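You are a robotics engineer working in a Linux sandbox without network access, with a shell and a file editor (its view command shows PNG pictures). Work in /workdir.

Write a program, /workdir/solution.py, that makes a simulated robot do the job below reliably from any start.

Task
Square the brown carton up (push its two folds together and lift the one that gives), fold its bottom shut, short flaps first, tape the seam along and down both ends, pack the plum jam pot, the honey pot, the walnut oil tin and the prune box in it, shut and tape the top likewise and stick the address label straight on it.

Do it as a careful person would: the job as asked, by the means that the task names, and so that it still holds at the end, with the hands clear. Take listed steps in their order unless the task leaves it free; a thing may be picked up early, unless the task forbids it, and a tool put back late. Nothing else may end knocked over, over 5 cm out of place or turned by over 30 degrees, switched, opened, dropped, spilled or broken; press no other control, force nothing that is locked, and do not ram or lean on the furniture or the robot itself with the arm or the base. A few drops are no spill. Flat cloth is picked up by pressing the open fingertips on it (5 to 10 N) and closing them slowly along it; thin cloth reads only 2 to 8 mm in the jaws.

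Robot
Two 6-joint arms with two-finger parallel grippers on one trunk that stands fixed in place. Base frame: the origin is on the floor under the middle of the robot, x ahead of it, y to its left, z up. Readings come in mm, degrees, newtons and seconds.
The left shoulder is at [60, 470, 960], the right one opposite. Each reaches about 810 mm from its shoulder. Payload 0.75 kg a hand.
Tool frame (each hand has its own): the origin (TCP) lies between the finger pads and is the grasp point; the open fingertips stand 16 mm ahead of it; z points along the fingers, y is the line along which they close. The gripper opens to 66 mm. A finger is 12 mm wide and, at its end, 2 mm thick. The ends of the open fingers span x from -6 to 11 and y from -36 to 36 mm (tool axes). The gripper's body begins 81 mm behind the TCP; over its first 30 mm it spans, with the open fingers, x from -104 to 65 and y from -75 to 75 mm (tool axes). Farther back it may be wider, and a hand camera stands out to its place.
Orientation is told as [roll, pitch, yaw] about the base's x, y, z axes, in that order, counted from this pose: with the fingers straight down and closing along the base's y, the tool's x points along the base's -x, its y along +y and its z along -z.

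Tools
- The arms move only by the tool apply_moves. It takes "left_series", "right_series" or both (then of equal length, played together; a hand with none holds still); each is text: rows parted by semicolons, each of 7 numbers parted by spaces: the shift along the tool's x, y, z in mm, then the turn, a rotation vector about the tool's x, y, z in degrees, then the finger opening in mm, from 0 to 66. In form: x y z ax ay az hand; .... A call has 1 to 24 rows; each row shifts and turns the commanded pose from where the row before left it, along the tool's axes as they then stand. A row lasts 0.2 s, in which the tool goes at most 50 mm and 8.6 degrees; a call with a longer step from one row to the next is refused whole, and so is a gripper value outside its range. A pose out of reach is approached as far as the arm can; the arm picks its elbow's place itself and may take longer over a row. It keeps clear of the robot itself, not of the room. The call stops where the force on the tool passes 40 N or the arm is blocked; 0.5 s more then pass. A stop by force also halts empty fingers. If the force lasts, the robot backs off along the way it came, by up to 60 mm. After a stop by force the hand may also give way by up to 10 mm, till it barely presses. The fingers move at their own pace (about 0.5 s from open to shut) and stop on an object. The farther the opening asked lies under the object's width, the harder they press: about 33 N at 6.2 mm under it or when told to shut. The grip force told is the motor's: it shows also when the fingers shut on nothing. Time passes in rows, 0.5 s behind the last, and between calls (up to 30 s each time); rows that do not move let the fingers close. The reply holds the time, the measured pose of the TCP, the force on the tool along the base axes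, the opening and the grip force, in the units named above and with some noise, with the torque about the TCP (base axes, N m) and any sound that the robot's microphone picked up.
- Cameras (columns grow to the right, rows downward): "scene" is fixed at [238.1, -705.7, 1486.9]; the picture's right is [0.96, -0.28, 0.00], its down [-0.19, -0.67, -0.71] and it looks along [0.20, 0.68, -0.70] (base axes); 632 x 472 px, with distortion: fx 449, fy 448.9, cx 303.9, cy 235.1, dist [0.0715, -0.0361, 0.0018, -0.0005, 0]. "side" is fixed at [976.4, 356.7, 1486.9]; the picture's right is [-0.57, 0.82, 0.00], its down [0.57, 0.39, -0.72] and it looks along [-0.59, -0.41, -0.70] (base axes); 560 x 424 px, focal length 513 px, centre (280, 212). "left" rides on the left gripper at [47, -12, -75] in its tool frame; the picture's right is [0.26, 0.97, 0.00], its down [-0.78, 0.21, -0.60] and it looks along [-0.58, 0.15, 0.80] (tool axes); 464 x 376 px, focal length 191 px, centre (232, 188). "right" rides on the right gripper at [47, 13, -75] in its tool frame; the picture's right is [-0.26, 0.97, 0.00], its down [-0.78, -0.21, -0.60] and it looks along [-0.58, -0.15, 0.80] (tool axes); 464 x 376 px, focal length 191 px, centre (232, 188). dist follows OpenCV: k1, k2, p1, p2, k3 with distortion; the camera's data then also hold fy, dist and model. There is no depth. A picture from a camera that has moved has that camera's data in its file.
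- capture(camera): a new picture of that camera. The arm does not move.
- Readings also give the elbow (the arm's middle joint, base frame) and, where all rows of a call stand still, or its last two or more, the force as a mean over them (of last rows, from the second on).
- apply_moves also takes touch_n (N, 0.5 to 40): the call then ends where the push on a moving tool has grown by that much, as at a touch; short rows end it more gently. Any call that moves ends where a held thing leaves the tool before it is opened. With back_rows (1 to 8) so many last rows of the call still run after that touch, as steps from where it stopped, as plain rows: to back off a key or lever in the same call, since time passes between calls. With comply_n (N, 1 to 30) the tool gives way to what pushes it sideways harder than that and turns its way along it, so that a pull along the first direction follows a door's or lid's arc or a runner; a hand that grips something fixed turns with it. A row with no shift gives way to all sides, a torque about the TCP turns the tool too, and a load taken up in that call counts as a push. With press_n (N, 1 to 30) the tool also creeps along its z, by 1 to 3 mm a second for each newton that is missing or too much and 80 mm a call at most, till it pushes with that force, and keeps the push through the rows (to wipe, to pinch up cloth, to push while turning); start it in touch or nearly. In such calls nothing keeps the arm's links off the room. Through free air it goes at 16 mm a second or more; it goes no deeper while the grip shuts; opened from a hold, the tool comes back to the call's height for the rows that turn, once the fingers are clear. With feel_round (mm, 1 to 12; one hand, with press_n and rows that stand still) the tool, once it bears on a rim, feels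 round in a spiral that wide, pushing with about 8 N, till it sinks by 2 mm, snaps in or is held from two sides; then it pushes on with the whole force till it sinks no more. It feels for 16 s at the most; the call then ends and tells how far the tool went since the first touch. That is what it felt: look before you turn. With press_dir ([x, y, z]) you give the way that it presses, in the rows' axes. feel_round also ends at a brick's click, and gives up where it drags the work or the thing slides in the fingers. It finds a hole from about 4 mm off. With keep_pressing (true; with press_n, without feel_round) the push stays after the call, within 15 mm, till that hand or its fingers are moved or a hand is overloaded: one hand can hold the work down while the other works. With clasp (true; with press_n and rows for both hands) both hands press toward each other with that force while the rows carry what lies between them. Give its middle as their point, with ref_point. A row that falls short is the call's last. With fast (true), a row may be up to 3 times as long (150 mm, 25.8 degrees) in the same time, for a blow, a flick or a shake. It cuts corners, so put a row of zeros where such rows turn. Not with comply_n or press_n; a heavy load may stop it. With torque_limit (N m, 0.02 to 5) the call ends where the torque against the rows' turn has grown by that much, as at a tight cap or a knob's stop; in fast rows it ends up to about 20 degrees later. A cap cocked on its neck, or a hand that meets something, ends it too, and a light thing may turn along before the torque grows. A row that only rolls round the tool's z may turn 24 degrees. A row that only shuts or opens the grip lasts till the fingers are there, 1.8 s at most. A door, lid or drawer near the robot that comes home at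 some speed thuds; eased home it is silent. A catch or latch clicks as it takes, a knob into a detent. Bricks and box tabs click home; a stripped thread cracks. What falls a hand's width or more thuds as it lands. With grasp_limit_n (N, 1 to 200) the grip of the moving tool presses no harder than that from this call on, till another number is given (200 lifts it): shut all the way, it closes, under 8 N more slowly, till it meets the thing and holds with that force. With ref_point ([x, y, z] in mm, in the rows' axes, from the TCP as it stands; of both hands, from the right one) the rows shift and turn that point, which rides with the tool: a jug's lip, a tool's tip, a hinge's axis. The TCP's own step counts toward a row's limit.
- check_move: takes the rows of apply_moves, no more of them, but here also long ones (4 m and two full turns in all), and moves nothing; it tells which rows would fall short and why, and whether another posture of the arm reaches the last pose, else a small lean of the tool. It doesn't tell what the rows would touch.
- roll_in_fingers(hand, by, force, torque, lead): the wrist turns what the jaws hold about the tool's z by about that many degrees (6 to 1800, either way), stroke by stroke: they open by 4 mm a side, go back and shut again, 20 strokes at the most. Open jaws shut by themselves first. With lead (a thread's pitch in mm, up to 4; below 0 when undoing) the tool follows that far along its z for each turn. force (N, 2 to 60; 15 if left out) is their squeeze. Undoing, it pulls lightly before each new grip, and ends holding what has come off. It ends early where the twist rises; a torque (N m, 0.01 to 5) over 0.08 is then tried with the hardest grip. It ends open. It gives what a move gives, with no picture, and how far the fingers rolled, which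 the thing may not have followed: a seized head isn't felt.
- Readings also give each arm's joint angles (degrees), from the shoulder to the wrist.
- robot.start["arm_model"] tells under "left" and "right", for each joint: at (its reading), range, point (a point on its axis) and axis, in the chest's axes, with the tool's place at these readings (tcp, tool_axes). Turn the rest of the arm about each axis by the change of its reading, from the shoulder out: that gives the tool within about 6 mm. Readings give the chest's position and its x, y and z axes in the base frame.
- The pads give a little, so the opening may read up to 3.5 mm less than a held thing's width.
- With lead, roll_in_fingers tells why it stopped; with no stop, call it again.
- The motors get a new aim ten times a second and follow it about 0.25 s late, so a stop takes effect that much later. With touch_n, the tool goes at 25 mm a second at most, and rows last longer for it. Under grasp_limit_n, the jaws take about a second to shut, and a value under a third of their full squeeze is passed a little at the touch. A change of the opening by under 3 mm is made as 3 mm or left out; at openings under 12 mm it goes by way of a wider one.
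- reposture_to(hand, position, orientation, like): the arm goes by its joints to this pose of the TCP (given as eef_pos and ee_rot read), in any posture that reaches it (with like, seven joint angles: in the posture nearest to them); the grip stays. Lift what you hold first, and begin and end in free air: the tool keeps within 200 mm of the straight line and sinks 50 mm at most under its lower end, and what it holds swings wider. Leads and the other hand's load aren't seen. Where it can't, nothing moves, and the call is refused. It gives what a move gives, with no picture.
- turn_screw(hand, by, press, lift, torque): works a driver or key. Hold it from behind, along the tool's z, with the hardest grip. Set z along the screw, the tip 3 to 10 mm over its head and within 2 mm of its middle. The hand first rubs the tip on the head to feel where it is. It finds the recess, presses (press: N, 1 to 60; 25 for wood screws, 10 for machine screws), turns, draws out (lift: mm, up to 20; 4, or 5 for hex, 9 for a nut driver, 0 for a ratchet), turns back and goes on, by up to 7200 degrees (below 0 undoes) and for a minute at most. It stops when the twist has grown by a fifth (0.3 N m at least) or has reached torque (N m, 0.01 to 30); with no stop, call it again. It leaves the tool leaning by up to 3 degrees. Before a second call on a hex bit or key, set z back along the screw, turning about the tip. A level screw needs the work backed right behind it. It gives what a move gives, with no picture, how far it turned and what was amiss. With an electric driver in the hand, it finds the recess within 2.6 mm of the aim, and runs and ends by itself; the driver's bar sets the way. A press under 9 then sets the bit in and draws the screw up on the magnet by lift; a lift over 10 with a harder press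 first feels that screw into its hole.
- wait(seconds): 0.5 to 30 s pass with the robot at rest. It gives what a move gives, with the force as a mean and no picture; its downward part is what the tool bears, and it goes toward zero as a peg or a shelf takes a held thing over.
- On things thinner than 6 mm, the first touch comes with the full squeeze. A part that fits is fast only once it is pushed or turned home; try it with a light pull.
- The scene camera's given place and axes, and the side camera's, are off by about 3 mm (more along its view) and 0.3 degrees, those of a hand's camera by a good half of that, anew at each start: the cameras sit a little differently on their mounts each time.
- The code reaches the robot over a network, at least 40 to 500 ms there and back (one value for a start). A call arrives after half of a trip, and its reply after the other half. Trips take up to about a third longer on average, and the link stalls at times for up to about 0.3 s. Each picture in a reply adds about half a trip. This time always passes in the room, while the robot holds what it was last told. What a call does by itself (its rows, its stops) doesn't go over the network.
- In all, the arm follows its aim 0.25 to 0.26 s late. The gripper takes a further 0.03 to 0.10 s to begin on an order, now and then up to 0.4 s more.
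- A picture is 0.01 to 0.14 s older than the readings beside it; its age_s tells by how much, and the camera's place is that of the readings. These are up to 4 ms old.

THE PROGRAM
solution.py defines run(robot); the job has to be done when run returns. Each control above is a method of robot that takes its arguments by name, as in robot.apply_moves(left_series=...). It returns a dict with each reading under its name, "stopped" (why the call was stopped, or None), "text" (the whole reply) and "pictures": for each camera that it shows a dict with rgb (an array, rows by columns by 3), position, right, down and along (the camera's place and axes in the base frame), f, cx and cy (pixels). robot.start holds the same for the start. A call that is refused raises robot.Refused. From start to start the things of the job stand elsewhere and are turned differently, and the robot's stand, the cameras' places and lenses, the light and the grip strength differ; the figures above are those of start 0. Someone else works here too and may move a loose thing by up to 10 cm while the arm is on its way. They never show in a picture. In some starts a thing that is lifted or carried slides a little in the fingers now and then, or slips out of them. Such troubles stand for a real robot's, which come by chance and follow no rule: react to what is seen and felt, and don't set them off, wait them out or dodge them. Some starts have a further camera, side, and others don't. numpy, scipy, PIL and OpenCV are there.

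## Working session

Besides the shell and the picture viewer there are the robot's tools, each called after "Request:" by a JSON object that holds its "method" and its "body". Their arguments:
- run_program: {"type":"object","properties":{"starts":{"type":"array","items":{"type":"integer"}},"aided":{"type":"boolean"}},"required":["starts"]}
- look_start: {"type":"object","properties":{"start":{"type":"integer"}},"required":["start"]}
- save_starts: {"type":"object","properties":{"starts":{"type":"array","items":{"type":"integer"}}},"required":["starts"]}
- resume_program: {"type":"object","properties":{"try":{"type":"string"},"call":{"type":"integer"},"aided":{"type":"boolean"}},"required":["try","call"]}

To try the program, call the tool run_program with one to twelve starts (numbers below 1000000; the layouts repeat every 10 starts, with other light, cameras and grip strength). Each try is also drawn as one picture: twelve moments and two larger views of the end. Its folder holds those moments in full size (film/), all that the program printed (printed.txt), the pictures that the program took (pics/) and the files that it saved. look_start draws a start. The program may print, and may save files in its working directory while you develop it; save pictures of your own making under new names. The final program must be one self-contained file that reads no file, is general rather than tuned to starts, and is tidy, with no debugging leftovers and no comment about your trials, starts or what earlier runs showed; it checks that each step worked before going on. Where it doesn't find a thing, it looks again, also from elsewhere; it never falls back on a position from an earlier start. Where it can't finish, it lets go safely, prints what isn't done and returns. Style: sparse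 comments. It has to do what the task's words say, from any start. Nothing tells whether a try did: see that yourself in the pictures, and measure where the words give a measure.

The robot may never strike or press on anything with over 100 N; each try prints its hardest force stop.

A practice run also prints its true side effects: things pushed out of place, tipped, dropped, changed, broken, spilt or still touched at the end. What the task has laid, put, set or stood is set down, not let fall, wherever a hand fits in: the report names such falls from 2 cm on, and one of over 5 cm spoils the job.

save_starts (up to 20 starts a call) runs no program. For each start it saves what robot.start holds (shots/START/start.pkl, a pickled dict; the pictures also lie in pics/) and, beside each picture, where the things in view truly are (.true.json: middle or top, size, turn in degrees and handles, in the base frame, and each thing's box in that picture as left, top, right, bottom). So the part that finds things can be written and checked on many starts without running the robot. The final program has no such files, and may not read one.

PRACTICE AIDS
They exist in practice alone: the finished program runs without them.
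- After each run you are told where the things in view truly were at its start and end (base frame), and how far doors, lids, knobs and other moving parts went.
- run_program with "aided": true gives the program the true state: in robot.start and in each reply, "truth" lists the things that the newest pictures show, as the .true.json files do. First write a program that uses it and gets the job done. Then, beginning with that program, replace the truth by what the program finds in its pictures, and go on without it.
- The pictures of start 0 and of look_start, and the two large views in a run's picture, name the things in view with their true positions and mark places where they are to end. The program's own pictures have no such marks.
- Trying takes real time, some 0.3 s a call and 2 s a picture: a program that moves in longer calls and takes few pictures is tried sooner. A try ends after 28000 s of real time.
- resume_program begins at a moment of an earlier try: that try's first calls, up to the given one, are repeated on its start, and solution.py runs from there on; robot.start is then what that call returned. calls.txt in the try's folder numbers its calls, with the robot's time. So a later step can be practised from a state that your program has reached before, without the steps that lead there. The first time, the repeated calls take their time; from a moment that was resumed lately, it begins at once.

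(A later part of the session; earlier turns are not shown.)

```bash
cd /workdir && cat src/c_camera.py src/c_edges.py src/d_carton.py src/d_things.py
```

```text
class View:
    """A picture with its lens and place. The place of a hand's picture follows the arm's calibration."""

    def __init__(self, picture, arm=None):
        self.rgb, self.arm = np.ascontiguousarray(picture['rgb'][:, :, :3], np.uint8), arm
        self.lens = np.array([[picture['f'], 0, picture['cx']], [0, picture.get('fy', picture['f']), picture['cy']], [0, 0, 1]])
        self.dist = np.array(picture.get('dist', np.zeros(5)), float)
        self.told = Pose(picture['position'], axes(picture['along'], x=picture['right']))
        if arm:
            self.q, self.on_tool = arm.q.copy(), arm.reading.inv @ self.told
        self.locate()

    def locate(self):
        self.pose = self.arm.pose_at(self.q) @ self.arm.mount @ self.on_tool if self.arm else self.told

    def project(self, points):
        """Pixels of points; those behind the camera or far off its axis land outside the picture."""
        local = self.pose.inv @ points
        depth = local[..., 2]
        seen = depth > (0.3 if self.arm else 0.6) * norm(local)
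        x, y = (local[..., k] / np.where(seen, depth, 1) for k in (0, 1))
        if self.dist.any():
            k1, k2, p1, p2, k3 = self.dist
            r2 = x * x + y * y
            gain = 1 + r2 * (k1 + r2 * (k2 + r2 * k3))
            x, y = x * gain + 2 * p1 * x * y + p2 * (r2 + 2 * x * x), y * gain + p1 * (r2 + 2 * y * y) + 2 * p2 * x * y
        pixels = np.stack([x, y], -1) * self.lens.diagonal()[:2] + self.lens[:2, 2]
        return np.where(seen[..., None], pixels, -1000.0)

    def blot_out(self, bodies):
        """Marks the pixels that these convex clouds of points cover as not to be used."""
        free = np.full(self.rgb.shape[:2], 255, np.uint8)
        for points in bodies:
            local = self.pose.inv @ points
            if local[:, 2].max() > 10:
                pixels = local[:, :2] / np.maximum(local[:, 2:], 5) * self.lens[0, 0] + self.lens[:2, 2]
                cv2.fillConvexPoly(free, cv2.convexHull(pixels.astype(np.int32)), 0)
        self.image = np.dstack([cv2.GaussianBlur(self.rgb, (0, 0), 0.6), cv2.erode(free, np.ones((7, 7)))])

    def sample(self, image, points):
        """Values of a picture-sized image at a two-dimensional grid of points; zero outside."""
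        pixels = self.project(points).astype(np.float32)
        return cv2.remap(image, pixels[..., 0], pixels[..., 1], cv2.INTER_LINEAR)


def finger_mask(views):
    """The pixels of a hand's camera that its own open fingers leave free."""
    dark = np.percentile([view.rgb.max(2) for view in views], 80, axis=0)
    dark = dark < 0.5 * np.percentile(dark, 80)
    return 1 - cv2.dilate(dark.astype(np.uint8), np.ones((7, 7)))


def features(view, free):
    """SIFT features of the picture as if it looked straight down: rays (camera axes), descriptors, angles."""
    focal, half = 240, 400
    down = lambda u, v: np.stack([(half - v) / focal, (half - u) / focal, -np.ones_like(u, float)], -1)
    points = view.pose.p + down(*np.meshgrid(np.arange(2 * half), np.arange(2 * half)))
    grey = (255 * (cv2.cvtColor(view.rgb, cv2.COLOR_RGB2GRAY) / 255) ** 0.7).astype(np.uint8)
    mask = cv2.erode(view.sample(free, points), np.ones((7, 7)))
    left, top, width, height = cv2.boundingRect(mask)
    used = np.s_[top:top + height + 1, left:left + width + 1]
    keys, words = cv2.SIFT_create(1500, contrastThreshold=0.012).detectAndCompute(view.sample(grey, points[used]), mask[used])
    if len(keys) < 2:
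        return np.zeros((2, 3)) + Z, np.zeros((2, 128), np.float32), np.zeros(2)
    rays = unit(down(*((np.array([key.pt for key in keys]) + (left, top)).T - 0.25)))
    return rays @ view.pose.R, np.sqrt(words / words.sum(1, keepdims=True)), np.array([key.angle for key in keys], np.float32)


def match_views(views, found):
    """Index pairs of views and the rays of the features that they share."""
    matches = []
    for i, j in itertools.combinations(range(len(views)), 2):
        (rays_i, words_i, angles_i), (rays_j, words_j, angles_j) = found[i], found[j]
        baseline = views[j].pose.p - views[i].pose.p
        if norm(baseline) < 30:
            continue
        likeness = words_i @ words_j.T
        likeness[np.abs(np.abs(angles_i[:, None] - angles_j) - 180) < 155] = 0
        rows, best = np.arange(len(rays_i)), likeness.argmax(1)
        top, mutual = likeness[rows, best], likeness.argmax(0)[best] == rows
        likeness[rows, best] = 0
        normals = unit(np.cross(baseline, rays_i @ views[i].pose.R.T))
        off_plane = np.abs((normals * (rays_j[best] @ views[j].pose.R.T)).sum(1))
        good = mutual & (1 - top < 0.56 * (1 - likeness.max(1))) & (off_plane < 0.25)
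        if good.sum() >= 6:
            matches.append(np.c_[np.tile([i, j], (good.sum(), 1)), rays_i[good], rays_j[best[good]]])
    if not matches:
        raise Failure('the hand cameras show nothing to calibrate the arms on')
    matches = np.vstack(matches)
    return matches[:, 0].astype(int), matches[:, 1].astype(int), matches[:, 2:5], matches[:, 5:]


class Calibration:
    """Joint offsets, arm bases and camera mounts from features that the hands' pictures share."""
    SPREAD = np.tile([1, 0.6, 0.6, 4, 4, 5, 4, 4, 4, 0.3, 0.3, 0.3, 1.5, 1.5, 1.5, 0.2, 0.2, 0.2], 2)

    def __init__(self, arms, views):
        self.arms, self.views = arms, views
        for arm in arms:
            arm.free = finger_mask([view for view in views if view.arm is arm])
        self.i, self.j, self.rays_i, self.rays_j = match_views(views, [features(view, view.arm.free) for view in views])

    def apply(self, values):
        for arm, own in zip(self.arms, values.reshape(2, 18)):
            arm.offsets, arm.mount = own[:6], Pose.small(own[12:])
            arm.base = Pose(arm.shoulder) @ Pose.small(own[6:12]) @ Pose(-arm.shoulder)
        for view in self.views:
            view.locate()
        return np.array([view.pose.p for view in self.views]), np.array([view.pose.R for view in self.views])

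    def rays(self, values):
        places, turns = self.apply(values)
        a, b = np.einsum('nij,nj->ni', turns[self.i], self.rays_i), np.einsum('nij,nj->ni', turns[self.j], self.rays_j)
        return places[self.i], places[self.j] - places[self.i], a, b

    def errors(self, values):
        _, baseline, a, b = self.rays(values)
        return (baseline * np.cross(a, b)).sum(1) / np.hypot(norm(np.cross(baseline, a)), norm(np.cross(baseline, b)))

    def solve(self):
        values = np.zeros(36)
        for scale in (0.08, 0.05, 0.03, 0.02, 0.012, 0.008, 0.005, 0.003, 0.002, 0.002, 0.002, 0.002):
            errors = self.errors(values)
            slopes = np.column_stack([(self.errors(values + 0.01 * step) - errors) / 0.01 for step in np.eye(36)])
            weights = 1 / (1 + (errors / scale) ** 2) ** 2 / max(2 * scale, 0.004) ** 2
            normal = (slopes.T * weights) @ slopes + np.diag(self.SPREAD ** -2.0)
            values = values - np.linalg.solve(normal, (slopes.T * weights) @ errors + values / self.SPREAD ** 2)
        self.values, self.good = values, np.abs(self.errors(values)) < 0.003
        self.covariance = np.linalg.inv(normal)
        return self.good.mean()

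    def points(self):
        place, baseline, a, b = self.rays(self.values)
        normal = np.cross(a, b)
        depth = (np.cross(baseline, b) * normal).sum(1) / (normal * normal).sum(1)
        return (place + a * depth[:, None])[self.good & (depth > 0) & (norm(normal) > 0.15)]
def ramp(value, low, high):
    return np.clip((value - low) / (high - low), 0, 1)


def tones(rgb):
    """Logarithms of brightness, red over green and green over blue."""
    red, green, blue = np.moveaxis(np.log(rgb[..., :3] + 12.0), -1, 0)
    return green, red - green, green - blue


# How much a colour looks like that of a thing, from its tones.
COLOURS = {'card': lambda light, red, yellow: ramp(red, 0.13, 0.24) * ramp(yellow, 0.25, 0.38) * ramp(red - yellow, 0.2, 0.05),
           'plum': lambda light, red, yellow: ramp(red - yellow, 0.1, 0.4) * ramp(yellow, 0.3, 0.1) * ramp(light, 4.7, 4.2),
           'honey': lambda light, red, yellow: ramp(yellow - red, 0.45, 0.8) * ramp(red, 0.1, 0.25),
           'green': lambda light, red, yellow: ramp(red, -0.02, -0.14) * ramp(yellow, 0.25, 0.4),
           'blue': lambda light, red, yellow: ramp(yellow, 0.02, -0.15) * ramp(red, 0.25, 0.1),
           'red': lambda light, red, yellow: ramp(red - yellow, 0.08, 0.25) * ramp(red, 0.25, 0.4),
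           'white': lambda light, red, yellow: ramp(light, 4.5, 4.9) * ramp(yellow, 0.32, 0.22) * ramp(red, 0.3, 0.2),
           'any': lambda light, red, yellow: np.ones_like(light)}


def outline(corners, step=18):
    """Pieces of a convex polygon's border: middle, half length and the way to its inside."""
    pieces = []
    for a, b in zip(corners, np.roll(corners, -1, 0)):
        count = int(np.ceil(norm(b - a) / step))
        inward = np.mean(corners, 0) - a
        inward = unit(inward - unit(b - a) * (inward @ unit(b - a)))
        pieces += [(a + (b - a) * (k + 0.5) / count, (b - a) / count / 2, inward) for k in range(count)]
    return np.array(pieces)


def rectangle(length, width, centre=0 * Z, step=18):
    return outline(centre + vec((1, 1, 0), (-1, 1, 0), (-1, -1, 0), (1, -1, 0)) * (length / 2, width / 2, 0), step)


def circle(radius, centre=0 * Z, count=24):
    return outline(np.array([centre + radius * heading(angle) for angle in np.arange(count) * 360 / count]), radius)


def cuboid(size, centre):
    """Edges and box of a block."""
    faces = [rectangle(*size[:2], centre + side * size[2] / 2 * Z) for side in (1, -1)]
    return np.vstack(faces), [(Pose(centre), size / 2)]


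def placed(pose, edges):
    return edges @ pose.R.T + vec(1, 0, 0)[:, None] * pose.p


def hidden(points, eye, boxes):
    """Which of the points lie behind one of the boxes."""
    covered = np.zeros(len(points), bool)
    for frame, half in boxes:
        origin, ends = frame.inv @ eye, frame.inv @ (points + 4 * unit(eye - points))
        crossings = (vec(-1, 1)[:, None, None] * (half - 1) - origin) / (ends - origin + 1e-9)
        covered |= np.maximum(crossings.min(0).max(1), 0) < np.minimum(crossings.max(0).min(1), 1)
    return covered


def probe(view, edges, boxes, colour, reach):
    """Looks across the edges that are in sight for steps in colour.

    Gives their indices, the direction across each, the size of a pixel there, the offsets tried and the evidence at these."""
    middle, along, inward = edges.transpose(1, 0, 2)
    ray = middle - view.pose.p
    across, pixel = np.cross(unit(ray), along), np.abs(ray @ view.pose.R[:, 2]) / view.lens[0, 0]
    seen = (norm(across) > pixel) & (view.sample(view.image, middle[None])[0, :, 3] > 0)
    seen[seen] = ~hidden(middle[seen], view.pose.p, boxes)
    if not seen.any():
        return None
    across = unit(across[seen] * np.copysign(1, (across * inward).sum(1))[seen, None])
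    middle, along, pixel = middle[seen], along[seen], pixel[seen]
    step = np.maximum(reach / 24, 0.45 * pixel)
    offsets, gap = step[:, None] * np.arange(-24, 25), np.maximum(1.2 * pixel, step)[:, None]
    sides = []
    for shift in (offsets + gap, offsets - gap, offsets + 2.2 * gap):
        line = middle[:, None] + shift[..., None] * across[:, None]
        sides.append(np.mean([view.sample(view.image, line + share * along[:, None]) for share in (-0.75, -0.25, 0.25, 0.75)], 0))
    contrast = sum((gain * (inner - outer)) ** 2 for gain, inner, outer in zip((5, 18, 10), tones(sides[0]), tones(sides[1])))
    peak = contrast >= ndimage.maximum_filter1d(contrast, 3, axis=1)
    evidence = peak * contrast / (contrast + 1) * (0.15 + 0.85 * COLOURS[colour](*tones(sides[2])))
    usable = np.minimum(sides[0][..., 3], sides[1][..., 3]) > 250
    return np.flatnonzero(seen), across, pixel, offsets, np.where(usable, evidence, 0), usable


class Match:
    """Fits a shape to the edges in pictures. shape(values) gives its edges and its boxes; values start from zero."""

    def __init__(self, views, shape, spread, colour='any', slack=1.5):
        self.views, self.shape, self.spread, self.colour = views, shape, np.array(spread, float), colour
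        self.slack = slack
        self.centre = self.values = np.zeros(len(spread))
        self.random = np.random.default_rng(0)
        self.score, self.quality, self.support, self.doubt = 0.0, 0.0, 0.0, self.spread

    def measure(self, reach):
        edges, boxes = self.shape(self.values)
        slopes = np.stack([(self.shape(self.values + 0.1 * step)[0] - edges)[:, 0] / 0.1 for step in np.eye(len(self.values))], -1)
        found = [each for view in self.views for each in [probe(view, edges, boxes, self.colour, reach)] if each]
        if not found:
            return False
        index, across, self.pixel, self.offsets, self.evidence, self.usable = map(np.concatenate, zip(*found))
        self.slopes = np.einsum('ni,nik->nk', across, slopes[index])
        return True

    def search(self, reach, blur, share=1.0):
        """Takes the best of many random changes. Returns its score."""
        if not self.measure(reach):
            return 0.0
        width = (blur + self.pixel)[:, None, None]
        nearness = np.maximum(1 - ((self.offsets[:, :, None] - self.offsets[:, None]) / width) ** 2, 0)
        scores = np.where(self.usable, (self.evidence[:, None] * nearness).max(2), 0.3)
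        scores[:, [0, -1]] = 0.15
        step, rows, best = self.offsets[:, 25], np.arange(len(scores)), np.zeros(len(self.values))
        for stage in range(8):
            changed = self.random.random((500, len(best))) < (np.arange(len(best)) < 3 if stage < 2 else 0.35)
            tries = best + changed * self.random.normal(size=changed.shape) * self.spread * share * (1.2 if stage < 4 else 0.4)
            tries[0] = best
            cells = np.clip(np.rint(tries @ self.slopes.T / step) + 24, 0, 48).astype(int)
            total = scores[rows, cells].sum(1) - 0.6 * (((self.values + tries - self.centre) / self.spread) ** 2).sum(1)
            best = tries[total.argmax()]
        self.values = self.values + best
        return total.max() - 0.3 * len(rows)

    def polish(self, blur):
        if not self.measure(6):
            return
        change = np.zeros(len(self.values))
        for width in np.linspace(2 * blur, blur, 5):
            misses = self.offsets - (self.slopes @ change)[:, None]
            pulls = self.evidence ** 2 * np.exp(-0.5 * (misses / (width + 0.6 * self.pixel[:, None])) ** 2)
            trust = pulls.sum(1) / (pulls.sum(1) + 0.1)
            weights = trust / (self.slack + self.pixel) ** 2
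            normal = (self.slopes.T * weights) @ self.slopes + np.diag(self.spread ** -2)
            wanted = (pulls * misses).sum(1) / (pulls.sum(1) + 1e-9)
            change += np.linalg.solve(normal, self.slopes.T @ (weights * wanted) - (self.values + change - self.centre) / self.spread ** 2)
        self.values, self.doubt = self.values + change, np.sqrt(np.linalg.inv(normal).diagonal())
        self.support = trust.sum()
        self.quality = self.support / (len(trust) + 3)

    def fit(self, starts=None):
        """Searches round each start, which sets the first values, and refines the most promising."""
        tried = []
        for start in [[]] if starts is None else starts:
            self.centre = self.values = np.r_[start, np.zeros(len(self.spread) - len(start))]
            tried.append((self.search(34, 5), self.centre, self.values))
        refined = []
        for _, self.centre, self.values in sorted(tried, key=lambda each: -each[0])[:3]:
            self.search(24, 4, 0.6)
            refined.append((self.search(12, 2.5, 0.3), self.centre, self.values))
        self.score, self.centre, self.values = max(refined, key=lambda each: each[0])
        for blur in (1.2, 0.8):
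            self.polish(blur)
        return self


def spots(views, colour, height, region, size, count=4):
    """Places on a level plane where the pictures agree on a patch of this colour and about this size."""
    grid = block(*region, (height, height), step=2)
    grid = grid.reshape(-1, (grid[:, 0] == grid[0, 0]).sum(), 3)
    votes, weights = 0.0, 0.05
    for view in views:
        seen, ray = view.sample(view.image, grid), grid - view.pose.p
        weight = (seen[..., 3] > 250) * (ray[..., 2] / norm(ray)) ** 2 * 250 / norm(ray)
        votes, weights = votes + weight * COLOURS[colour](*tones(seen)), weights + weight
    inner, outer = (ndimage.gaussian_filter(votes / weights, size * share / 2) for share in (0.3, 0.9))
    score = inner - outer
    peaks = np.argwhere((score == ndimage.maximum_filter(score, 15)) & (score > 0.06))
    return [grid[i, j] for i, j in sorted(peaks, key=lambda peak: -score[tuple(peak)])[:count]]
TABLE = 740.0
LENGTH, WIDTH, HEIGHT, FLAP, CARD = 220.0, 150.0, 101.0, 76.0, 3.5
LONG, SHORT = ('front', 'back'), ('left', 'right')
TOP, BOTTOM = 1, -1


def panel_edges(width):
    """A wall's creases at its top, its bottom and one side, and a flap's free edges."""
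    flat = lambda half, low, high: outline(vec((half, 0, low), (half, 0, high), (-half, 0, high), (-half, 0, low)) - CARD / 2 * Y, 25)
    wall, flap = flat(width / 2 + CARD, -HEIGHT / 2 - 1, HEIGHT / 2 + 1), flat(width / 2 - 3, 0, FLAP)
    return [wall[wall[:, 2] @ inward > 0.5] for inward in (-Z, Z, -X)], flap[flap[:, 2, 2] < 0.5]


PANEL_EDGES = [panel_edges(WIDTH), panel_edges(LENGTH)]


class Carton:
    """The carton: z points to its top, x along the seam to its left wall, y to its back wall."""

    def __init__(self, pose, shear=90.0, folds=None, taped=()):
        self.pose, self.shear, self.taped = pose, shear, taped
        self.folds = {(side, end): 0.0 for side in LONG + SHORT for end in (TOP, BOTTOM)} | (folds or {})

    def but(self, pose=None, shear=None, folds=None, taped=()):
        return Carton(pose or self.pose, shear or self.shear, self.folds | (folds or {}), self.taped + taped)

    def wall(self, side):
        """Frame in the middle of a wall: y points inward."""
        slant = WIDTH / 2 * heading(180 - self.shear)
        middle, turn = {'front': (-slant, 0), 'back': (slant, 180), 'left': (LENGTH / 2 * X, 180 - self.shear),
                        'right': (-LENGTH / 2 * X, -self.shear)}[side]
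        return self.pose @ Pose(middle, rot_z(turn)) @ Pose(-CARD / 2 * Y)

    def hinge(self, side, end):
        """Frame in the middle of a crease: y points inward, z along the unfolded flap."""
        return self.wall(side) @ Pose(end * (HEIGHT / 2 - CARD * (side in SHORT)) * Z, rot_y(90 - 90 * end))

    def flap(self, side, end, fold=None):
        return self.hinge(side, end) @ Pose(R=rot_x(-(self.folds[side, end] if fold is None else fold)))

    def panels(self):
        """Frame, half width and the span along z of every wall and flap."""
        for side in LONG + SHORT:
            half = (LENGTH if side in LONG else WIDTH) / 2
            yield self.wall(side), half, -HEIGHT / 2, HEIGHT / 2
            for end in (TOP, BOTTOM):
                yield self.flap(side, end), half - 3, 0, FLAP

    def points(self, step=300):
        return np.vstack([frame @ block((-half, half), (0, 0), (low, high), step=step) for frame, half, low, high in self.panels()])

    def boxes(self):
        return [(frame @ Pose((low + high) / 2 * Z), vec(half, CARD / 2, (high - low) / 2)) for frame, half, low, high in self.panels()]

    def edges(self, like):
        """The outer edges, without those of taped flaps and the creases that lie flat in the carton `like`."""
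        pieces = []
        for side in LONG + SHORT:
            wall, flap = PANEL_EDGES[side in LONG]
            bent = [abs(like.folds[side, TOP]) > 18, abs(like.folds[side, BOTTOM]) > 18, like.shear > 18 or side in SHORT]
            pieces += [placed(self.wall(side), edges) for edges, shown in zip(wall, bent) if shown]
            pieces += [placed(self.flap(side, end), flap) for end in (TOP, BOTTOM) if end not in self.taped]
        return np.vstack(pieces)

    def resting(self, gap=0.0):
        """The same carton with its lowest point that far over the table."""
        return self.but(self.pose + (TABLE + gap - self.points()[:, 2].min()) * Z)

    def grasp(self, side, end, along, radius, roll=1, lean=0.0):
        """Tool pose that takes a flap from its free edge."""
        return self.flap(side, end) @ Pose.placing(TIP, vec(along, 0, radius), rot_y(lean) @ axes(-Z, x=roll * X))


GUN = np.vstack([block((-12, 170), (0, 30), (-29, 29), step=25), block((174, 294), (23, 43), (-20, 20), step=25)]
                + [vec(103, 60, side) + 50 * heading(angle) for angle in range(0, 360, 30) for side in (-25, 25)])
GOODS = {'plum jam pot': vec(52, 52, 62), 'honey pot': vec(52, 52, 62),
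         'walnut oil tin': vec(70, 40, 60), 'prune box': vec(85, 45, 40)}
LABEL = vec(114, 76)
class Thing:
    """A rigid thing: its edges, the boxes that hide them, its bulk, and the coloured patch on top by which it is found."""

    def __init__(self, edges, boxes, bulk, colour, patch, size, region, rest, turns, border='any'):
        self.edges, self.boxes, self.bulk, self.colour, self.patch, self.size = edges, boxes, bulk, colour, patch, size
        self.region, self.rest, self.turns, self.border = region, rest, turns, border

    def at(self, pose):
        return placed(pose, self.edges), [(pose @ frame, half) for frame, half in self.boxes]

    def tint(self, views, pose):
        """How well the patch has its colour, in the picture that shows that best."""
        points = pose @ (self.patch + block(*[(-0.3 * self.size, 0.3 * self.size)] * 2, (0, 0), step=3))[None]
        seen = [each[each[..., 3] > 250] for view in views for each in [view.sample(view.image, points)]]
        return max(COLOURS[self.colour](*tones(each)).sum() / max(len(each), 0.15 * points.shape[1]) for each in seen)

    def refine(self, views, pose, turns=(0,), rise=0.3):
        moved = lambda values: pose.turned(values[2] * Z, pose @ self.patch) + vec(*values[:2], values[3])
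        spread = (6, 6, 8 if len(self.turns) > 1 else 0.1, rise)
        match = Match(views, lambda values: self.at(moved(values)), spread, self.border).fit([(0, 0, turn) for turn in turns])
        match.pose = moved(match.values)
        match.good = match.quality > 0.55 and match.doubt[:2].max() < 1.4 and self.tint(views, match.pose) > 0.3
        return match

    def find(self, views, rise=0.3):
        """The match at the first patch of the right colour that has the thing's shape."""
        for spot in spots(views, self.colour, (self.rest @ self.patch)[2], self.region, self.size):
            match = self.refine(views, Pose.placing(self.patch, spot, self.rest.R), self.turns, rise)
            if match.good:
                return match
        return None


def package(name, colour):
    size, region, rest = GOODS[name], ((290, 680), (100, 500)), Pose(TABLE * Z)
    top = size[2] * Z
    edges, boxes = cuboid(size - vec(1, 1, 0), top / 2)
    if 'pot' in name:
        return Thing(np.vstack([circle(25, top - Z, 16), circle(18.7, top, 12)]), [], boxes, colour, top, 37, region, rest, [0])
    return Thing(edges, boxes, boxes, colour, top, size[1], region, rest, range(0, 180, 20))


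def tape_gun():
    """Its origin is the middle of the roller; x points to the handle, y to the roll, z down when it lies."""
    hub = vec(104.5, 58.7, -25.5)
    handle, boxes = cuboid(vec(131, 15.5, 28.5), vec(228, 32.6, 0))
    far_rim = circle(54, hub + 49.7 * Z, 36)
    edges = np.vstack([circle(37.5, hub, 36), circle(54, hub, 36), far_rim[far_rim[:, 0, 0] > 130], circle(12.3, hub * Z, 8), handle])
    roll = [(Pose(hub * (1, 1, 0), rot_z(turn)), vec(47, 25, 24)) for turn in (0, 60, 120)]
    return Thing(edges, boxes + roll, [(Pose((140, 50, 0)), vec(154, 63, 29))], 'red', hub, 70,
                 ((540, 840), (60, 320)), Pose((0, 0, TABLE + 29), axes(-Z, x=Y)), range(-45, 46, 15))


THINGS = {'plum jam pot': package('plum jam pot', 'plum'), 'honey pot': package('honey pot', 'honey'),
          'walnut oil tin': package('walnut oil tin', 'green'), 'prune box': package('prune box', 'blue'), 'tape gun': tape_gun(),
          'label': Thing(rectangle(*LABEL, step=12), [], [(Pose((15, 0, -37)), vec(72, 60, 38))], 'white', 18 * X, 76,
                         ((290, 640), (-500, -220)), Pose((TABLE + 75) * Z), range(-45, 46, 15), 'white')}


def carton_match(views, guess, spread, starts=None):
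    """Fits the carton's place, turn, shear and folds."""
    lowest = lambda carton: min(carton.wall(side).p[2] for side in LONG)

    def changed(values):
        x, y, yaw, shear = values[:4]
        folds = {flap: fold + change for (flap, fold), change in zip(guess.folds.items(), values[4:])}
        carton = guess.but(Pose(guess.pose.p, rot_z(yaw) @ guess.pose.R), guess.shear + shear, folds)
        return carton.but(carton.pose + vec(x, y, lowest(guess) - lowest(carton)))

    def shape(values):
        carton = changed(values)
        return carton.edges(guess), carton.boxes()

    match = Match(views, shape, spread, 'card').fit(starts)
    match.carton = changed(match.values)
    return match


def flap_match(views, carton, flap, folds):
    """Fits the fold of one flap, starting from each of these angles."""
    def shape(values):
        folded = carton.but(folds={flap: values[0]})
        return placed(folded.flap(*flap), PANEL_EDGES[flap[0] in LONG][1]), folded.boxes()

    return Match(views, shape, [7], 'card').fit([[fold] for fold in folds])


def flat_carton(x, y):
    carton = Carton(Pose(R=axes(X, x=Y)), 2)
    return carton.but(carton.pose + vec(x, y, TABLE + 2) - carton.wall('front').p)
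```

```bash
cd /workdir && cat src/e_travel.py src/f_sight.py src/g_square.py
```

```text
FURNITURE = [(Pose((800, 0, TABLE - 30)), vec(510, 1000, 30)),  # the table
             (Pose((-100, 0, 813)), vec(280, 700, 30)),  # the robot's platform
             (Pose((640, -170, TABLE), rot_y(20)) @ Pose((100, 0, 200)), vec(100, 240, 220))]  # the back of the bench


def distance(points, boxes):
    """How far each point is from the nearest box."""
    return np.min([norm(np.maximum(np.abs(frame.inv @ points) - half, 0)) for frame, half in boxes], axis=0)


class Traveller(Body):
    """Finds free ways for the arms among the known things."""

    def __init__(self, robot):
        super().__init__(robot)
        self.things = {}

    def clearance(self, arm, joints):
        """Distance from the arm, at each of these postures, to the things and to the other arm."""
        other = self.right if arm is self.left else self.left
        centres, radii = other.shell(other.aim_q, other.grip)
        shells = [arm.shell(q, arm.grip) for q in joints]
        points, own = np.array([shell[0] for shell in shells]), shells[0][1]
        gaps = np.array([(cdist(each, centres) - radii).min(1) for each in points])
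        return (np.minimum(gaps, distance(points, FURNITURE + self.boxes)) - own).min(1)

    @property
    def boxes(self):
        return sum(self.things.values(), [])

    def roomy(self, arm, poses, enough, lift=0):
        """Those of the poses within easy reach that leave the hand enough room, or else the most."""
        poses = [pose for pose in poses if any(q[2] > 46 and arm.margin(q) > 4 for q in arm.solutions(pose))]
        require(poses, f'the {arm.name} hand cannot reach so far')
        points = np.vstack([hand_points(arm.grip), arm.load])
        rooms = [min(enough, distance(pose @ points + np.linspace(0 * Z, lift * Z, 5)[:, None], self.boxes).min()) for pose in poses]
        return [pose for pose, room in zip(poses, rooms) if room > max(rooms) - 1.5]

    def find_way(self, arm, goal, room):
        """Corners of a short way by the joints that keeps this much room, or less only near its ends."""
        ends, random = np.array([arm.aim_q, goal]), np.random.default_rng(0)
        tight = self.clearance(arm, ends)

        def free(joints):
            wanted = np.minimum(room, (tight + cdist(joints[:, :3], ends[:, :3])).min(1) - 2)
            return self.clearance(arm, joints) >= wanted

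        def passable(a, b):
            joints = np.linspace(a, b, int(np.abs((b - a) / (1.5, 1.5, 2, 5, 5, 10)).max()) + 2)
            return all(free(joints[k::4]).all() for k in (2, 0, 1, 3) if k < len(joints))

        if passable(*ends):
            return [goal]
        retreats = [arm.joints_for(arm.pose_at(q).ahead(-back) + up * Z, q)
                    for q in ends for back, up in ((50, 0), (0, 60), (50, 100), (120, 0), (0, 180))]
        strewn = ends[0] + random.random((150, 1)) * (goal - ends[0]) + vec(0, -20, 0, 0, 0, 0) + random.normal(size=(150, 6)) * 22
        strewn[:, 4] = np.sign(goal[4]) * np.maximum(np.abs(strewn[:, 4]), 12)
        corners = np.array([q for q in [*retreats, *strewn] if q is not None and arm.margin(q) > 3 and q[2] > 52])
        corners = np.vstack([ends, corners[free(corners)]])
        weighted = corners * (1, 1, 0.7, 0.4, 0.4, 0.2)
        costs, checked = cdist(weighted, weighted) ** 1.2 + 25, set()
        for _ in range(250):
            before = dijkstra(costs, indices=1, return_predecessors=True)[1]
            if before[0] < 0:
                break
            way = [0]
            while way[-1] != 1:
                way.append(before[way[-1]])
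            for leg in zip(way, way[1:]):
                if leg not in checked and not passable(*corners[list(leg)]):
                    costs[leg] = costs[leg[::-1]] = 0
                    break
                checked.add(leg)
            else:
                return list(corners[way[1:]])
        return None

    def travel(self, arm, *routes, wrist=0):
        """Goes to the start of whichever route of poses suits the arm best, and returns that route."""
        options = []
        for route in routes:
            poses = dense(route if isinstance(route, list) else [route])
            for q in arm.solutions(poses[0]):
                path = arm.track(poses, q)
                if path and wrist * q[4] >= 0:
                    ease = min(20, min(map(arm.margin, path))) + min(20, min(abs(each[4]) for each in path))
                    options.append((ease - norm(q - arm.aim_q) / 60 - 3 * (q[4] * arm.aim_q[4] < 0), q, route))
        for room, (_, q, route) in itertools.product((40, 22), sorted(options, key=lambda option: -option[0])):
            way = self.find_way(arm, q, room)
            if way:
                if not all(self.swing(arm, corner) for corner in way):
                    raise Failure(f'the {arm.name} arm was stopped on its way')
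                return route
        raise Failure(f'the {arm.name} arm finds no way to {np.round(poses[0].p)}')

    def approach(self, arm, grip, *routes):
        """Travels with the fingers set to this opening."""
        if grip < arm.grip:
            self.set_grip(arm, grip)
        arm.grip = grip
        return self.travel(arm, *routes)
SURVEY = vec((-5, 1, 118, 41, 67, -44), (21, 16, 85, 27, 51, -130), (53, -12, 132, -68, 45, -104), (61, 18, 88, -47, 52, -53),
             (64, 36, 69, -53, 76, -74), (68, 9, 95, -41, 70, -13), (49, 37, 63, 6, 95, -2), (35, 31, 63, 11, 50, 81),
             (44, 36, 69, 35, 32, 118), (30, 35, 63, -9, 85, 78))


class Sight(Traveller):
    """Keeps track of where things are."""

    def view(self, camera, whole=False):
        arm = {each.name: each for each in self.arms}.get(camera)
        view = View(self.call('capture', camera=camera)['pictures'][camera], arm)
        if not arm:
            view.pose = self.fixed[camera] @ view.told
        loads = [each.pose @ each.load for each in self.arms if len(each.load)]
        view.blot_out([] if whole else [part for each in self.arms for part in each.bodies(each is arm)] + loads)
        return view

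    def views(self, *arms):
        return [self.view(camera) for camera in [*self.fixed, *(arm.name for arm in arms)]]

    def peer(self, arm, target, distance=250, attempt=0):
        """A picture of the target from above, with the target clear of the fingers."""
        toward = atand(*(target - arm.shoulder)[1::-1])
        poses = []
        for side, slope in itertools.product(np.roll((0, 50, -50), -attempt)[:2], (72, 58)):
            sight = heading(toward + side, -slope)
            for roll in range(0, 360, 45):
                camera = Pose(target - distance * sight, axes(sight, x=heading(roll)) @ rot_x(-24))
                poses.append(camera @ arm.camera.inv)
        near = lambda pose: min((norm(q - arm.aim_q) for q in arm.solutions(pose) if q[2] > 55 and q[4] * arm.aim_q[4] > 0), default=999)
        self.travel(arm, *sorted(self.roomy(arm, poses, 50), key=near)[:4])
        self.call('wait', seconds=0.5)
        return self.view(arm.name)

    def calibrate(self):
        """Shows the bench to both hands' cameras from many sides and corrects the arms' readings by what they see."""
        views = []
        require(self.swing(self.right, SURVEY[0]), 'the right arm is blocked')
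        for arm in self.arms:
            for q in SURVEY:
                require(self.swing(arm, q), f'the {arm.name} arm is blocked')
                self.call('wait', seconds=0.5)
                views.append(self.view(arm.name))
            arm.camera = views[-1].on_tool
            self.swing(arm, SURVEY[0] if arm is self.left else SURVEY[2])
        require(Calibration(self.arms, views).solve() > 0.25, 'the arms cannot be calibrated')
        return views

    def level(self, views, places, rises):
        """Shifts the arms so that things which stand on the table lie at its height."""
        terms = np.c_[np.ones(len(places)), (np.array(places)[:, :2] - (470, 0)) * np.radians(1)]
        rise, along_x, along_y = np.linalg.solve(terms.T @ terms + np.diag([0.05, 50, 50]), terms.T @ rises)
        shift = Pose(-rise * Z).turned(vec(-along_y, along_x, 0), vec(470, 0, TABLE))
        for arm in self.arms:
            arm.base = shift @ arm.base
            arm.pose = arm.pose_at(arm.q)
        for view in views:
            view.locate()

    def align(self, camera):
        """Corrects the aim of a fixed camera by the things that the hands have found."""
        view = self.view(camera)
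        parts = [THINGS[name].at(pose) for name, pose in self.places.items()] + [(self.carton.edges(self.carton), self.carton.boxes())]
        edges, boxes = np.vstack([part[0] for part in parts]), sum((part[1] for part in parts), [])
        middle = vec(470, 0, TABLE)
        frame = Pose(middle, axes(middle - view.pose.p, x=X))
        swivel = lambda values: Pose().turned(frame.R @ vec(-values[1], values[0], 0) * 57.3 / norm(middle - view.pose.p), view.pose.p)
        moved = lambda values: swivel(values) @ frame @ Pose(values[3] * Z, rot_z(values[2])) @ frame.inv
        shape = lambda values: (placed(moved(values), edges), [(moved(values) @ pose, half) for pose, half in boxes])
        match = Match([view], shape, (7, 7, 0.3, 5)).fit()
        if match.quality > 0.4 and match.support > 20:
            self.fixed[camera] = moved(match.values).inv
        else:
            del self.fixed[camera]
        return match

    def survey(self):
        self.fixed = {camera: Pose() for camera in self.robot.start['pictures'] if camera not in ('left', 'right')}
        self.places = {}
        views = self.calibrate()
        found = {name: thing.find(views, rise=3) for name, thing in THINGS.items()}
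        found = {name: match.pose for name, match in found.items() if match}
        require(found, 'nothing of the job is to be seen')
        self.level(views, [pose.p for pose in found.values()], [pose.p[2] - THINGS[name].rest.p[2] for name, pose in found.items()])
        for name, pose in found.items():
            self.note(name, THINGS[name].refine(views, self.note(name, pose)).pose)
        self.carton = flat_carton(450, 20)
        if not self.accept(self.search_carton(views[::2], self.carton)):
            self.look_again(self.carton)
        for name in THINGS:
            if name not in found:
                self.find(name)
        for camera in list(self.fixed):
            self.align(camera)

    def note(self, name, pose):
        thing = THINGS[name]
        pose = self.places[name] = Pose((*pose.p[:2], thing.rest.p[2]), pose.R)
        self.things[name] = [(pose @ frame, half) for frame, half in thing.bulk]
        return pose

    def spot(self, name, views):
        """Finds a thing in these pictures: where it was last seen, or else anywhere on its part of the bench."""
        thing = THINGS[name]
        match = name in self.places and thing.refine(views, self.places[name])
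        if not (match and match.good):
            match = thing.find(views)
        return match and self.note(name, match.pose)

    def find(self, name):
        """Goes to look for a thing, from several sides if need be."""
        thing = THINGS[name]
        arm = self.right if name == 'label' else self.left
        middle = vec(*np.mean(thing.region, 1), TABLE)
        for attempt in range(5):
            target = self.places[name] @ thing.patch if name in self.places and attempt < 3 else middle
            pose = self.spot(name, [self.peer(arm, target, 230 + 25 * attempt, attempt)])
            if pose:
                return pose
        raise Failure(f'the {name} is not to be found')

    def close_in(self, arm, name, routes, **options):
        """Goes to the start of one of routes(place) and looks whether the thing is still there. Returns that route."""
        place = self.places[name]
        for _ in range(4):
            del self.things[name]
            choices = routes(place)
            self.note(name, place)
            route = self.travel(arm, *choices, **options)
            self.call('wait', seconds=0.5)
            seen = self.spot(name, [self.view(arm.name)])
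            if seen and norm(seen.p - place.p) < 10 and place.gap(seen)[1] < 8:
                del self.things[name]
                return [seen @ place.inv @ pose for pose in route]
            place = seen or self.find(name)
        raise Failure(f'the {name} does not stay in sight')

    def leeway(self, guess):
        """How far place, turn, shear and folds may be from the guess."""
        folds = [0.05 if abs(wrap(fold, 90)) < 0.5 else 10 if fold != self.carton.folds[flap] else 3 for flap, fold in guess.folds.items()]
        return [9, 9, 5, 0.05 if guess.shear < 5 else 8 if guess.shear != self.carton.shear else 1.5] + folds

    def assume(self, carton):
        self.carton, self.things['carton'] = carton, carton.boxes()

    def accept(self, match, enough=0.45):
        good = match.quality > enough and match.support > 15
        if good:
            self.assume(match.carton)
        return good

    def search_carton(self, views, guess):
        starts = itertools.product(range(-105, 106, 42), range(-105, 106, 42), (-12, 12))
        return carton_match(views, guess, self.leeway(guess), starts)

    def look(self, guess=None):
        """Finds the carton, near where it is thought to be. If it is not seen, the guess stands."""
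        guess, self.pictures = guess or self.carton, self.views(*self.arms)
        near = carton_match(self.pictures, guess, self.leeway(guess))
        if self.accept(near):
            return True
        wide = self.search_carton(self.pictures, guess)
        self.assume(guess)
        stayed = norm(near.carton.pose.p - guess.pose.p) < 12 and near.quality > wide.quality - 0.04
        return self.accept(near, 0.33) if stayed else self.accept(wide, 0.42)

    def review(self, *flaps):
        """Corrects the folds of these flaps where the last pictures clearly show other ones."""
        for flap in flaps:
            own, best = (flap_match(self.pictures, self.carton, flap, folds) for folds in ([self.carton.folds[flap]], range(-60, 91, 15)))
            if best.score > max(own.score, 0) + 3:
                self.assume(self.carton.but(folds={flap: best.values[0]}))

    def look_again(self, *guesses):
        """Looks for the carton, in any of these states, from other sides."""
        for attempt in range(3):
            self.pictures = [self.peer(self.left, self.carton.pose.p + 40 * Z, 280, attempt), *self.views(self.right)]
            if self.accept(max((self.search_carton(self.pictures, guess) for guess in guesses), key=lambda match: match.quality)):
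                return
        raise Failure('the carton is not to be seen')

    def come_to(self, plan):
        """Takes the hands to plan(), {arm: (grip, route)}, and does so anew if the carton turns out to be elsewhere."""
        for attempt in range(3):
            before = self.carton.pose
            for arm, (grip, route) in plan().items():
                self.approach(arm, grip, route)
            if not self.look() and not attempt:
                self.look_again(self.carton)
            elif before.gap(self.carton.pose)[0] < 15:
                return
BACK, FRONT = ('back', BOTTOM), ('front', BOTTOM)
CREASE = Pose(-HEIGHT / 2 * Z, axes(Y, x=Z))
OPENING_PLACE = Pose((420, 25, TABLE + 2))
SQUEEZING_PLACE = Pose((420, -30, TABLE), rot_z(43))
STATIONS = {BOTTOM: Pose((378, 40, TABLE), rot_z(45)), TOP: Pose((397, 28, TABLE), rot_z(52))}


def at_tip(point, R):
    return Pose.placing(TIP, point, R)


def slanted(azimuth, elevation):
    return axes(heading(azimuth, elevation), x=-Z)


class Squaring:
    """Opens the flat carton and leaves it square at the station, bottom up."""

    @property
    def crease(self):
        """Frame of the lying carton's lowest bottom crease: x toward its top, y toward its left fold."""
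        return self.carton.wall('front') @ CREASE

    def lying(self, crease, shear, fold):
        carton = self.carton.but(shear=shear, folds={BACK: fold})
        return carton.but(crease @ (carton.wall('front') @ CREASE).inv @ carton.pose)

    def standing(self, place, shear, back, front=0.0, gap=0.0):
        return Carton(place @ Pose(R=rot_x(180)), shear, {BACK: back, FRONT: front}).resting(gap)

    def holds_card(self, arm):
        return 1.2 < arm.width < 5.5

    def take_flap(self, arm, grasp, grip=36):
        """Grips the flap that `grasp` tells for a carton."""
        for _ in range(3):
            self.come_to(lambda: {arm: (grip, [grasp(self.carton).ahead(-60), grasp(self.carton)])})
            self.lead({arm: [grasp(self.carton).ahead(-back) for back in (52, 40, 18)]}, speed=12)
            self.settle({arm: grasp(self.carton)}, tolerance=3, tries=2)
            self.set_grip(arm, 0)
            if self.holds_card(arm):
                return
            self.let_go(arm)
        raise Failure(f'the {arm.name} hand cannot grip the flap')

    def let_go(self, *arms):
        self.follow({arm: (arm.aim, 40, 0 * Z) for arm in arms}, rest=2)
        self.follow({arm: arm.aim.ahead(-60) for arm in arms}, speed=12)

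    def hold_flat(self):
        """Presses a left fingertip on the carton, after sliding it to where there is room to open it."""
        left = self.left
        spot = lambda crease, up: at_tip(crease @ vec(62, -88, 9 + up), axes(heading(-60, -48), x=heading(210)))
        self.come_to(lambda: {left: (0, [spot(self.crease, 70), spot(self.crease, 0), spot(OPENING_PLACE, 0)])})
        start = self.crease
        self.lead({left: [spot(start, 40), spot(start, 12), (spot(start, 2), 0, -3 * Z), (spot(start, 0), 0, -6 * Z)]})
        goal = Pose(OPENING_PLACE.p, start.R)
        if start.gap(goal)[0] > 15:
            self.lead({left: [spot(each, 0) for each in dense([start, goal], 15)[1:]]}, free=Z, limit=25)
            self.carton = self.lying(goal, self.carton.shear, 0)
        self.press({left: -10 * Z}, rest=1)
        self.look()

    def catch_flap(self, height):
        """Slides the right hand's lower finger under the upper bottom flap, lifts it and grips it."""
        left, right = self.left, self.right
        finger = lambda out, up: self.crease @ Pose.placing(TIP + 34 * Y, vec(-out, -127, up), rot_y(38) @ axes(X, x=-Y))
        under = lambda angle, radius: finger(radius * cosd(angle), 6 + radius * sind(angle))
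        self.approach(right, OPEN, [finger(95, 70), finger(88, height), under(36, 42)])
        self.lead({right: [finger(92, 25), finger(90, 10)]}, speed=15)
        self.settle({right: finger(87, height)})
        self.move(right, right.aim + 20 * self.crease.R[:, 0], speed=4, rest=2)
        anchor = Pose((*left.pose.p[:2], left.aim.p[2]), left.aim.R), 0, self.crease.R @ vec(-2.5, 0, -10)
        arc = [under(*each) for each in ((4, 68), (10, 64), (20, 61), (30, 58), (38, 55), (40, 48), (40, 44))]
        self.lead({left: [anchor] * len(arc), right: arc}, free=Z)
        self.move(right, [(right.aim @ Pose((0, 31 * k, 0)), OPEN * (1 - k)) for k in (0.25, 0.5, 0.75, 1)], speed=4, rest=3)
        return self.holds_card(right)

    def raise_flap(self):
        """Leaves the upper bottom flap standing up, as a handle."""
        left, right = self.left, self.right
        self.hold_flat()
        for height in (2, 0.5, 3.5, 2):
            if self.catch_flap(height):
                break
            self.let_go(right)
            self.look()
        else:
            raise Failure('no finger gets under the flap')
        self.move(left, [(left.aim + 25 * Z, 0, 0 * Z), left.aim + vec(-20, 120, 120)], speed=15)
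        self.look(self.carton.but(folds={BACK: -38}))
        along, _, radius = self.carton.flap(*BACK).inv @ (right.pose @ TIP)
        bent = lambda fold, push: (self.lying(OPENING_PLACE, 2, fold).grasp(*BACK, along, radius, -1), 0, -push * Z)
        self.lead({right: [bent(*each) for each in ((-45, 0), (-60, 2), (-75, 4), (-90, 5), (-98, 5), (-75, 2), (-55, 0), (-48, 0))]})
        self.let_go(right)
        self.look(self.lying(OPENING_PLACE, 2, -46))
        self.review(BACK)
        return self.carton.folds[BACK] < -25

    def by_back_flap(self, carton):
        return carton.grasp(*BACK, -62, 44, -1, -16)

    def by_front_flap(self, carton):
        return carton.grasp(*FRONT, -75, 44, 1, -18)

    def onto_front_flap(self, carton):
        return self.by_front_flap(carton.but(folds={FRONT: min(carton.folds[FRONT], -12)}))

    def open_sleeve(self):
        """The left hand pins the side on the table; the right lifts the free fold and pushes it toward the other."""
        left, right = self.left, self.right
        self.take_flap(right, self.by_back_flap)
        self.lead({right: [self.by_back_flap(self.lying(OPENING_PLACE, 2, -50))] * 2})
        self.look(self.lying(OPENING_PLACE, 2, -50))
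        crease = self.crease
        pin = lambda out, left_by, up, slope: crease @ at_tip(vec(-out, left_by - 68, up), axes(heading(-8, -slope), x=-Y))
        self.approach(left, 0, [pin(100, 60, 110, 52), pin(85, 10, 45, 55), pin(50, 0, 2, 45)])
        self.lead({left: [pin(85, 10, 45, 55), pin(62, 0, 20, 47), pin(50, 0, 8, 45), pin(50, 0, 8, 45)]}, speed=12)
        self.move(left, (left.aim - 6 * Z, 0, -7 * Z), rest=1)  # a flatter or harder fingertip digs into the card
        opened = lambda shear: self.by_back_flap(self.lying(crease, shear, -50))
        self.lead({right: [opened(shear) for shear in (6, 12, 20, 30, 40, 50, 62, 75, 88, 100, 112, 120, 120)]}, limit=25)
        self.move(right, [opened(shear) for shear in (105, 90, 78, 68)], speed=10, rest=1)
        self.move(left, [(pin(50, 0, 10, 45), 0, 0 * Z), pin(50, 0, 22, 45)], rest=1)
        self.lead({left: [pin(62, 0, 33, 47), pin(82, 0, 44, 55), pin(100, 5, 56, 60), pin(102, 80, 66, 60)]}, speed=12)
        self.look(self.lying(crease, 66, -50))
        self.travel(left, at_tip(vec(340, 260, 1020), slanted(-50, -60)))
        if not (self.holds_card(right) and self.look() and self.carton.shear > 45):
            self.let_go(right)
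            self.look_again(*[self.lying(crease, shear, -46) for shear in (2, 20, 40, 66)])
            if self.carton.shear <= 45:
                return False
            self.take_flap(right, self.by_back_flap)
        return True

    def stand_up(self):
        """Lifts the sleeve by its flap and stands it on its top flaps."""
        right, place = self.right, SQUEEZING_PLACE
        start, way = self.carton, []
        for share in np.linspace(0, 1, 13):
            tip, turn = 74 * share, (place.yaw - start.pose.yaw) * np.clip((share - 0.2) / 0.7, 0, 1)
            pose = Pose(start.pose.p + share * (place.p - start.pose.p), rot_z(turn) @ rot_y(tip) @ start.pose.R)
            way.append(start.but(pose, folds={BACK: -50 + 9 * (cosd(tip) - 1.4 * sind(tip))}).resting(18))
        self.move(right, [self.by_back_flap(carton) for carton in way], speed=15, rest=1)
        for fold in (-42, -32):
            self.settle({right: self.by_back_flap(self.standing(place, start.shear, fold))}, tolerance=3, tries=2)
        stood = self.standing(place, start.shear + 4, -32)
        if not self.look(stood):
            self.look_again(stood)

    def carry(self, cartons, push=0.0, **options):
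        """Moves both hands, on the long bottom flaps, through these states of the carton."""
        effort = lambda carton: push * max(0, carton.shear - 70) / 70 * carton.pose.R @ heading(90 - carton.shear)
        self.lead({self.left: [(self.by_front_flap(carton), 0, -effort(carton)) for carton in cartons],
                   self.right: [(self.by_back_flap(carton), 0, effort(carton)) for carton in cartons]}, speed=10, **options)

    def squeeze(self, peak):
        """Pushes the folds on past square, so that the creases spring back to it."""
        sheared = lambda shear: self.standing(SQUEEZING_PLACE, shear, -30, -22, 3)
        self.carry([sheared(shear) for shear in np.arange(peak, self.carton.shear, -10)[::-1]] + [sheared(peak)], 6)
        self.look(sheared(peak))
        self.carry([sheared(shear) for shear in (125, 110, 98, 90, 90)])

    def make_square(self, peak):
        for arm, grasp, grip in ((self.right, self.by_back_flap, 36), (self.left, self.onto_front_flap, 50)):
            if not self.holds_card(arm):
                self.take_flap(arm, grasp, grip)
        self.squeeze(peak)
        self.carry([self.standing(SQUEEZING_PLACE, 90, fold, fold, 1) for fold in (-45, -60, -75, -75, -55, -40)])
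        self.carry([self.standing(place, 90, -38, -38, 4) for place in dense([SQUEEZING_PLACE, STATIONS[BOTTOM]], 30)[1:]]
                   + [self.standing(STATIONS[BOTTOM], 90, -38, -38)] * 2)
        self.let_go(*self.arms)
        square = self.standing(STATIONS[BOTTOM], 88, -38, -38)
        if not self.look(square):
            self.look_again(square, square.but(shear=70))
        return self.carton.shear > 83

    def square_up(self):
        persist(self.raise_flap, 'the flap does not stay up', 2)
        persist(self.open_sleeve, 'the carton does not open')
        self.stand_up()
        require(any(self.make_square(peak) for peak in (142, 150)), 'the carton does not stay square')
```

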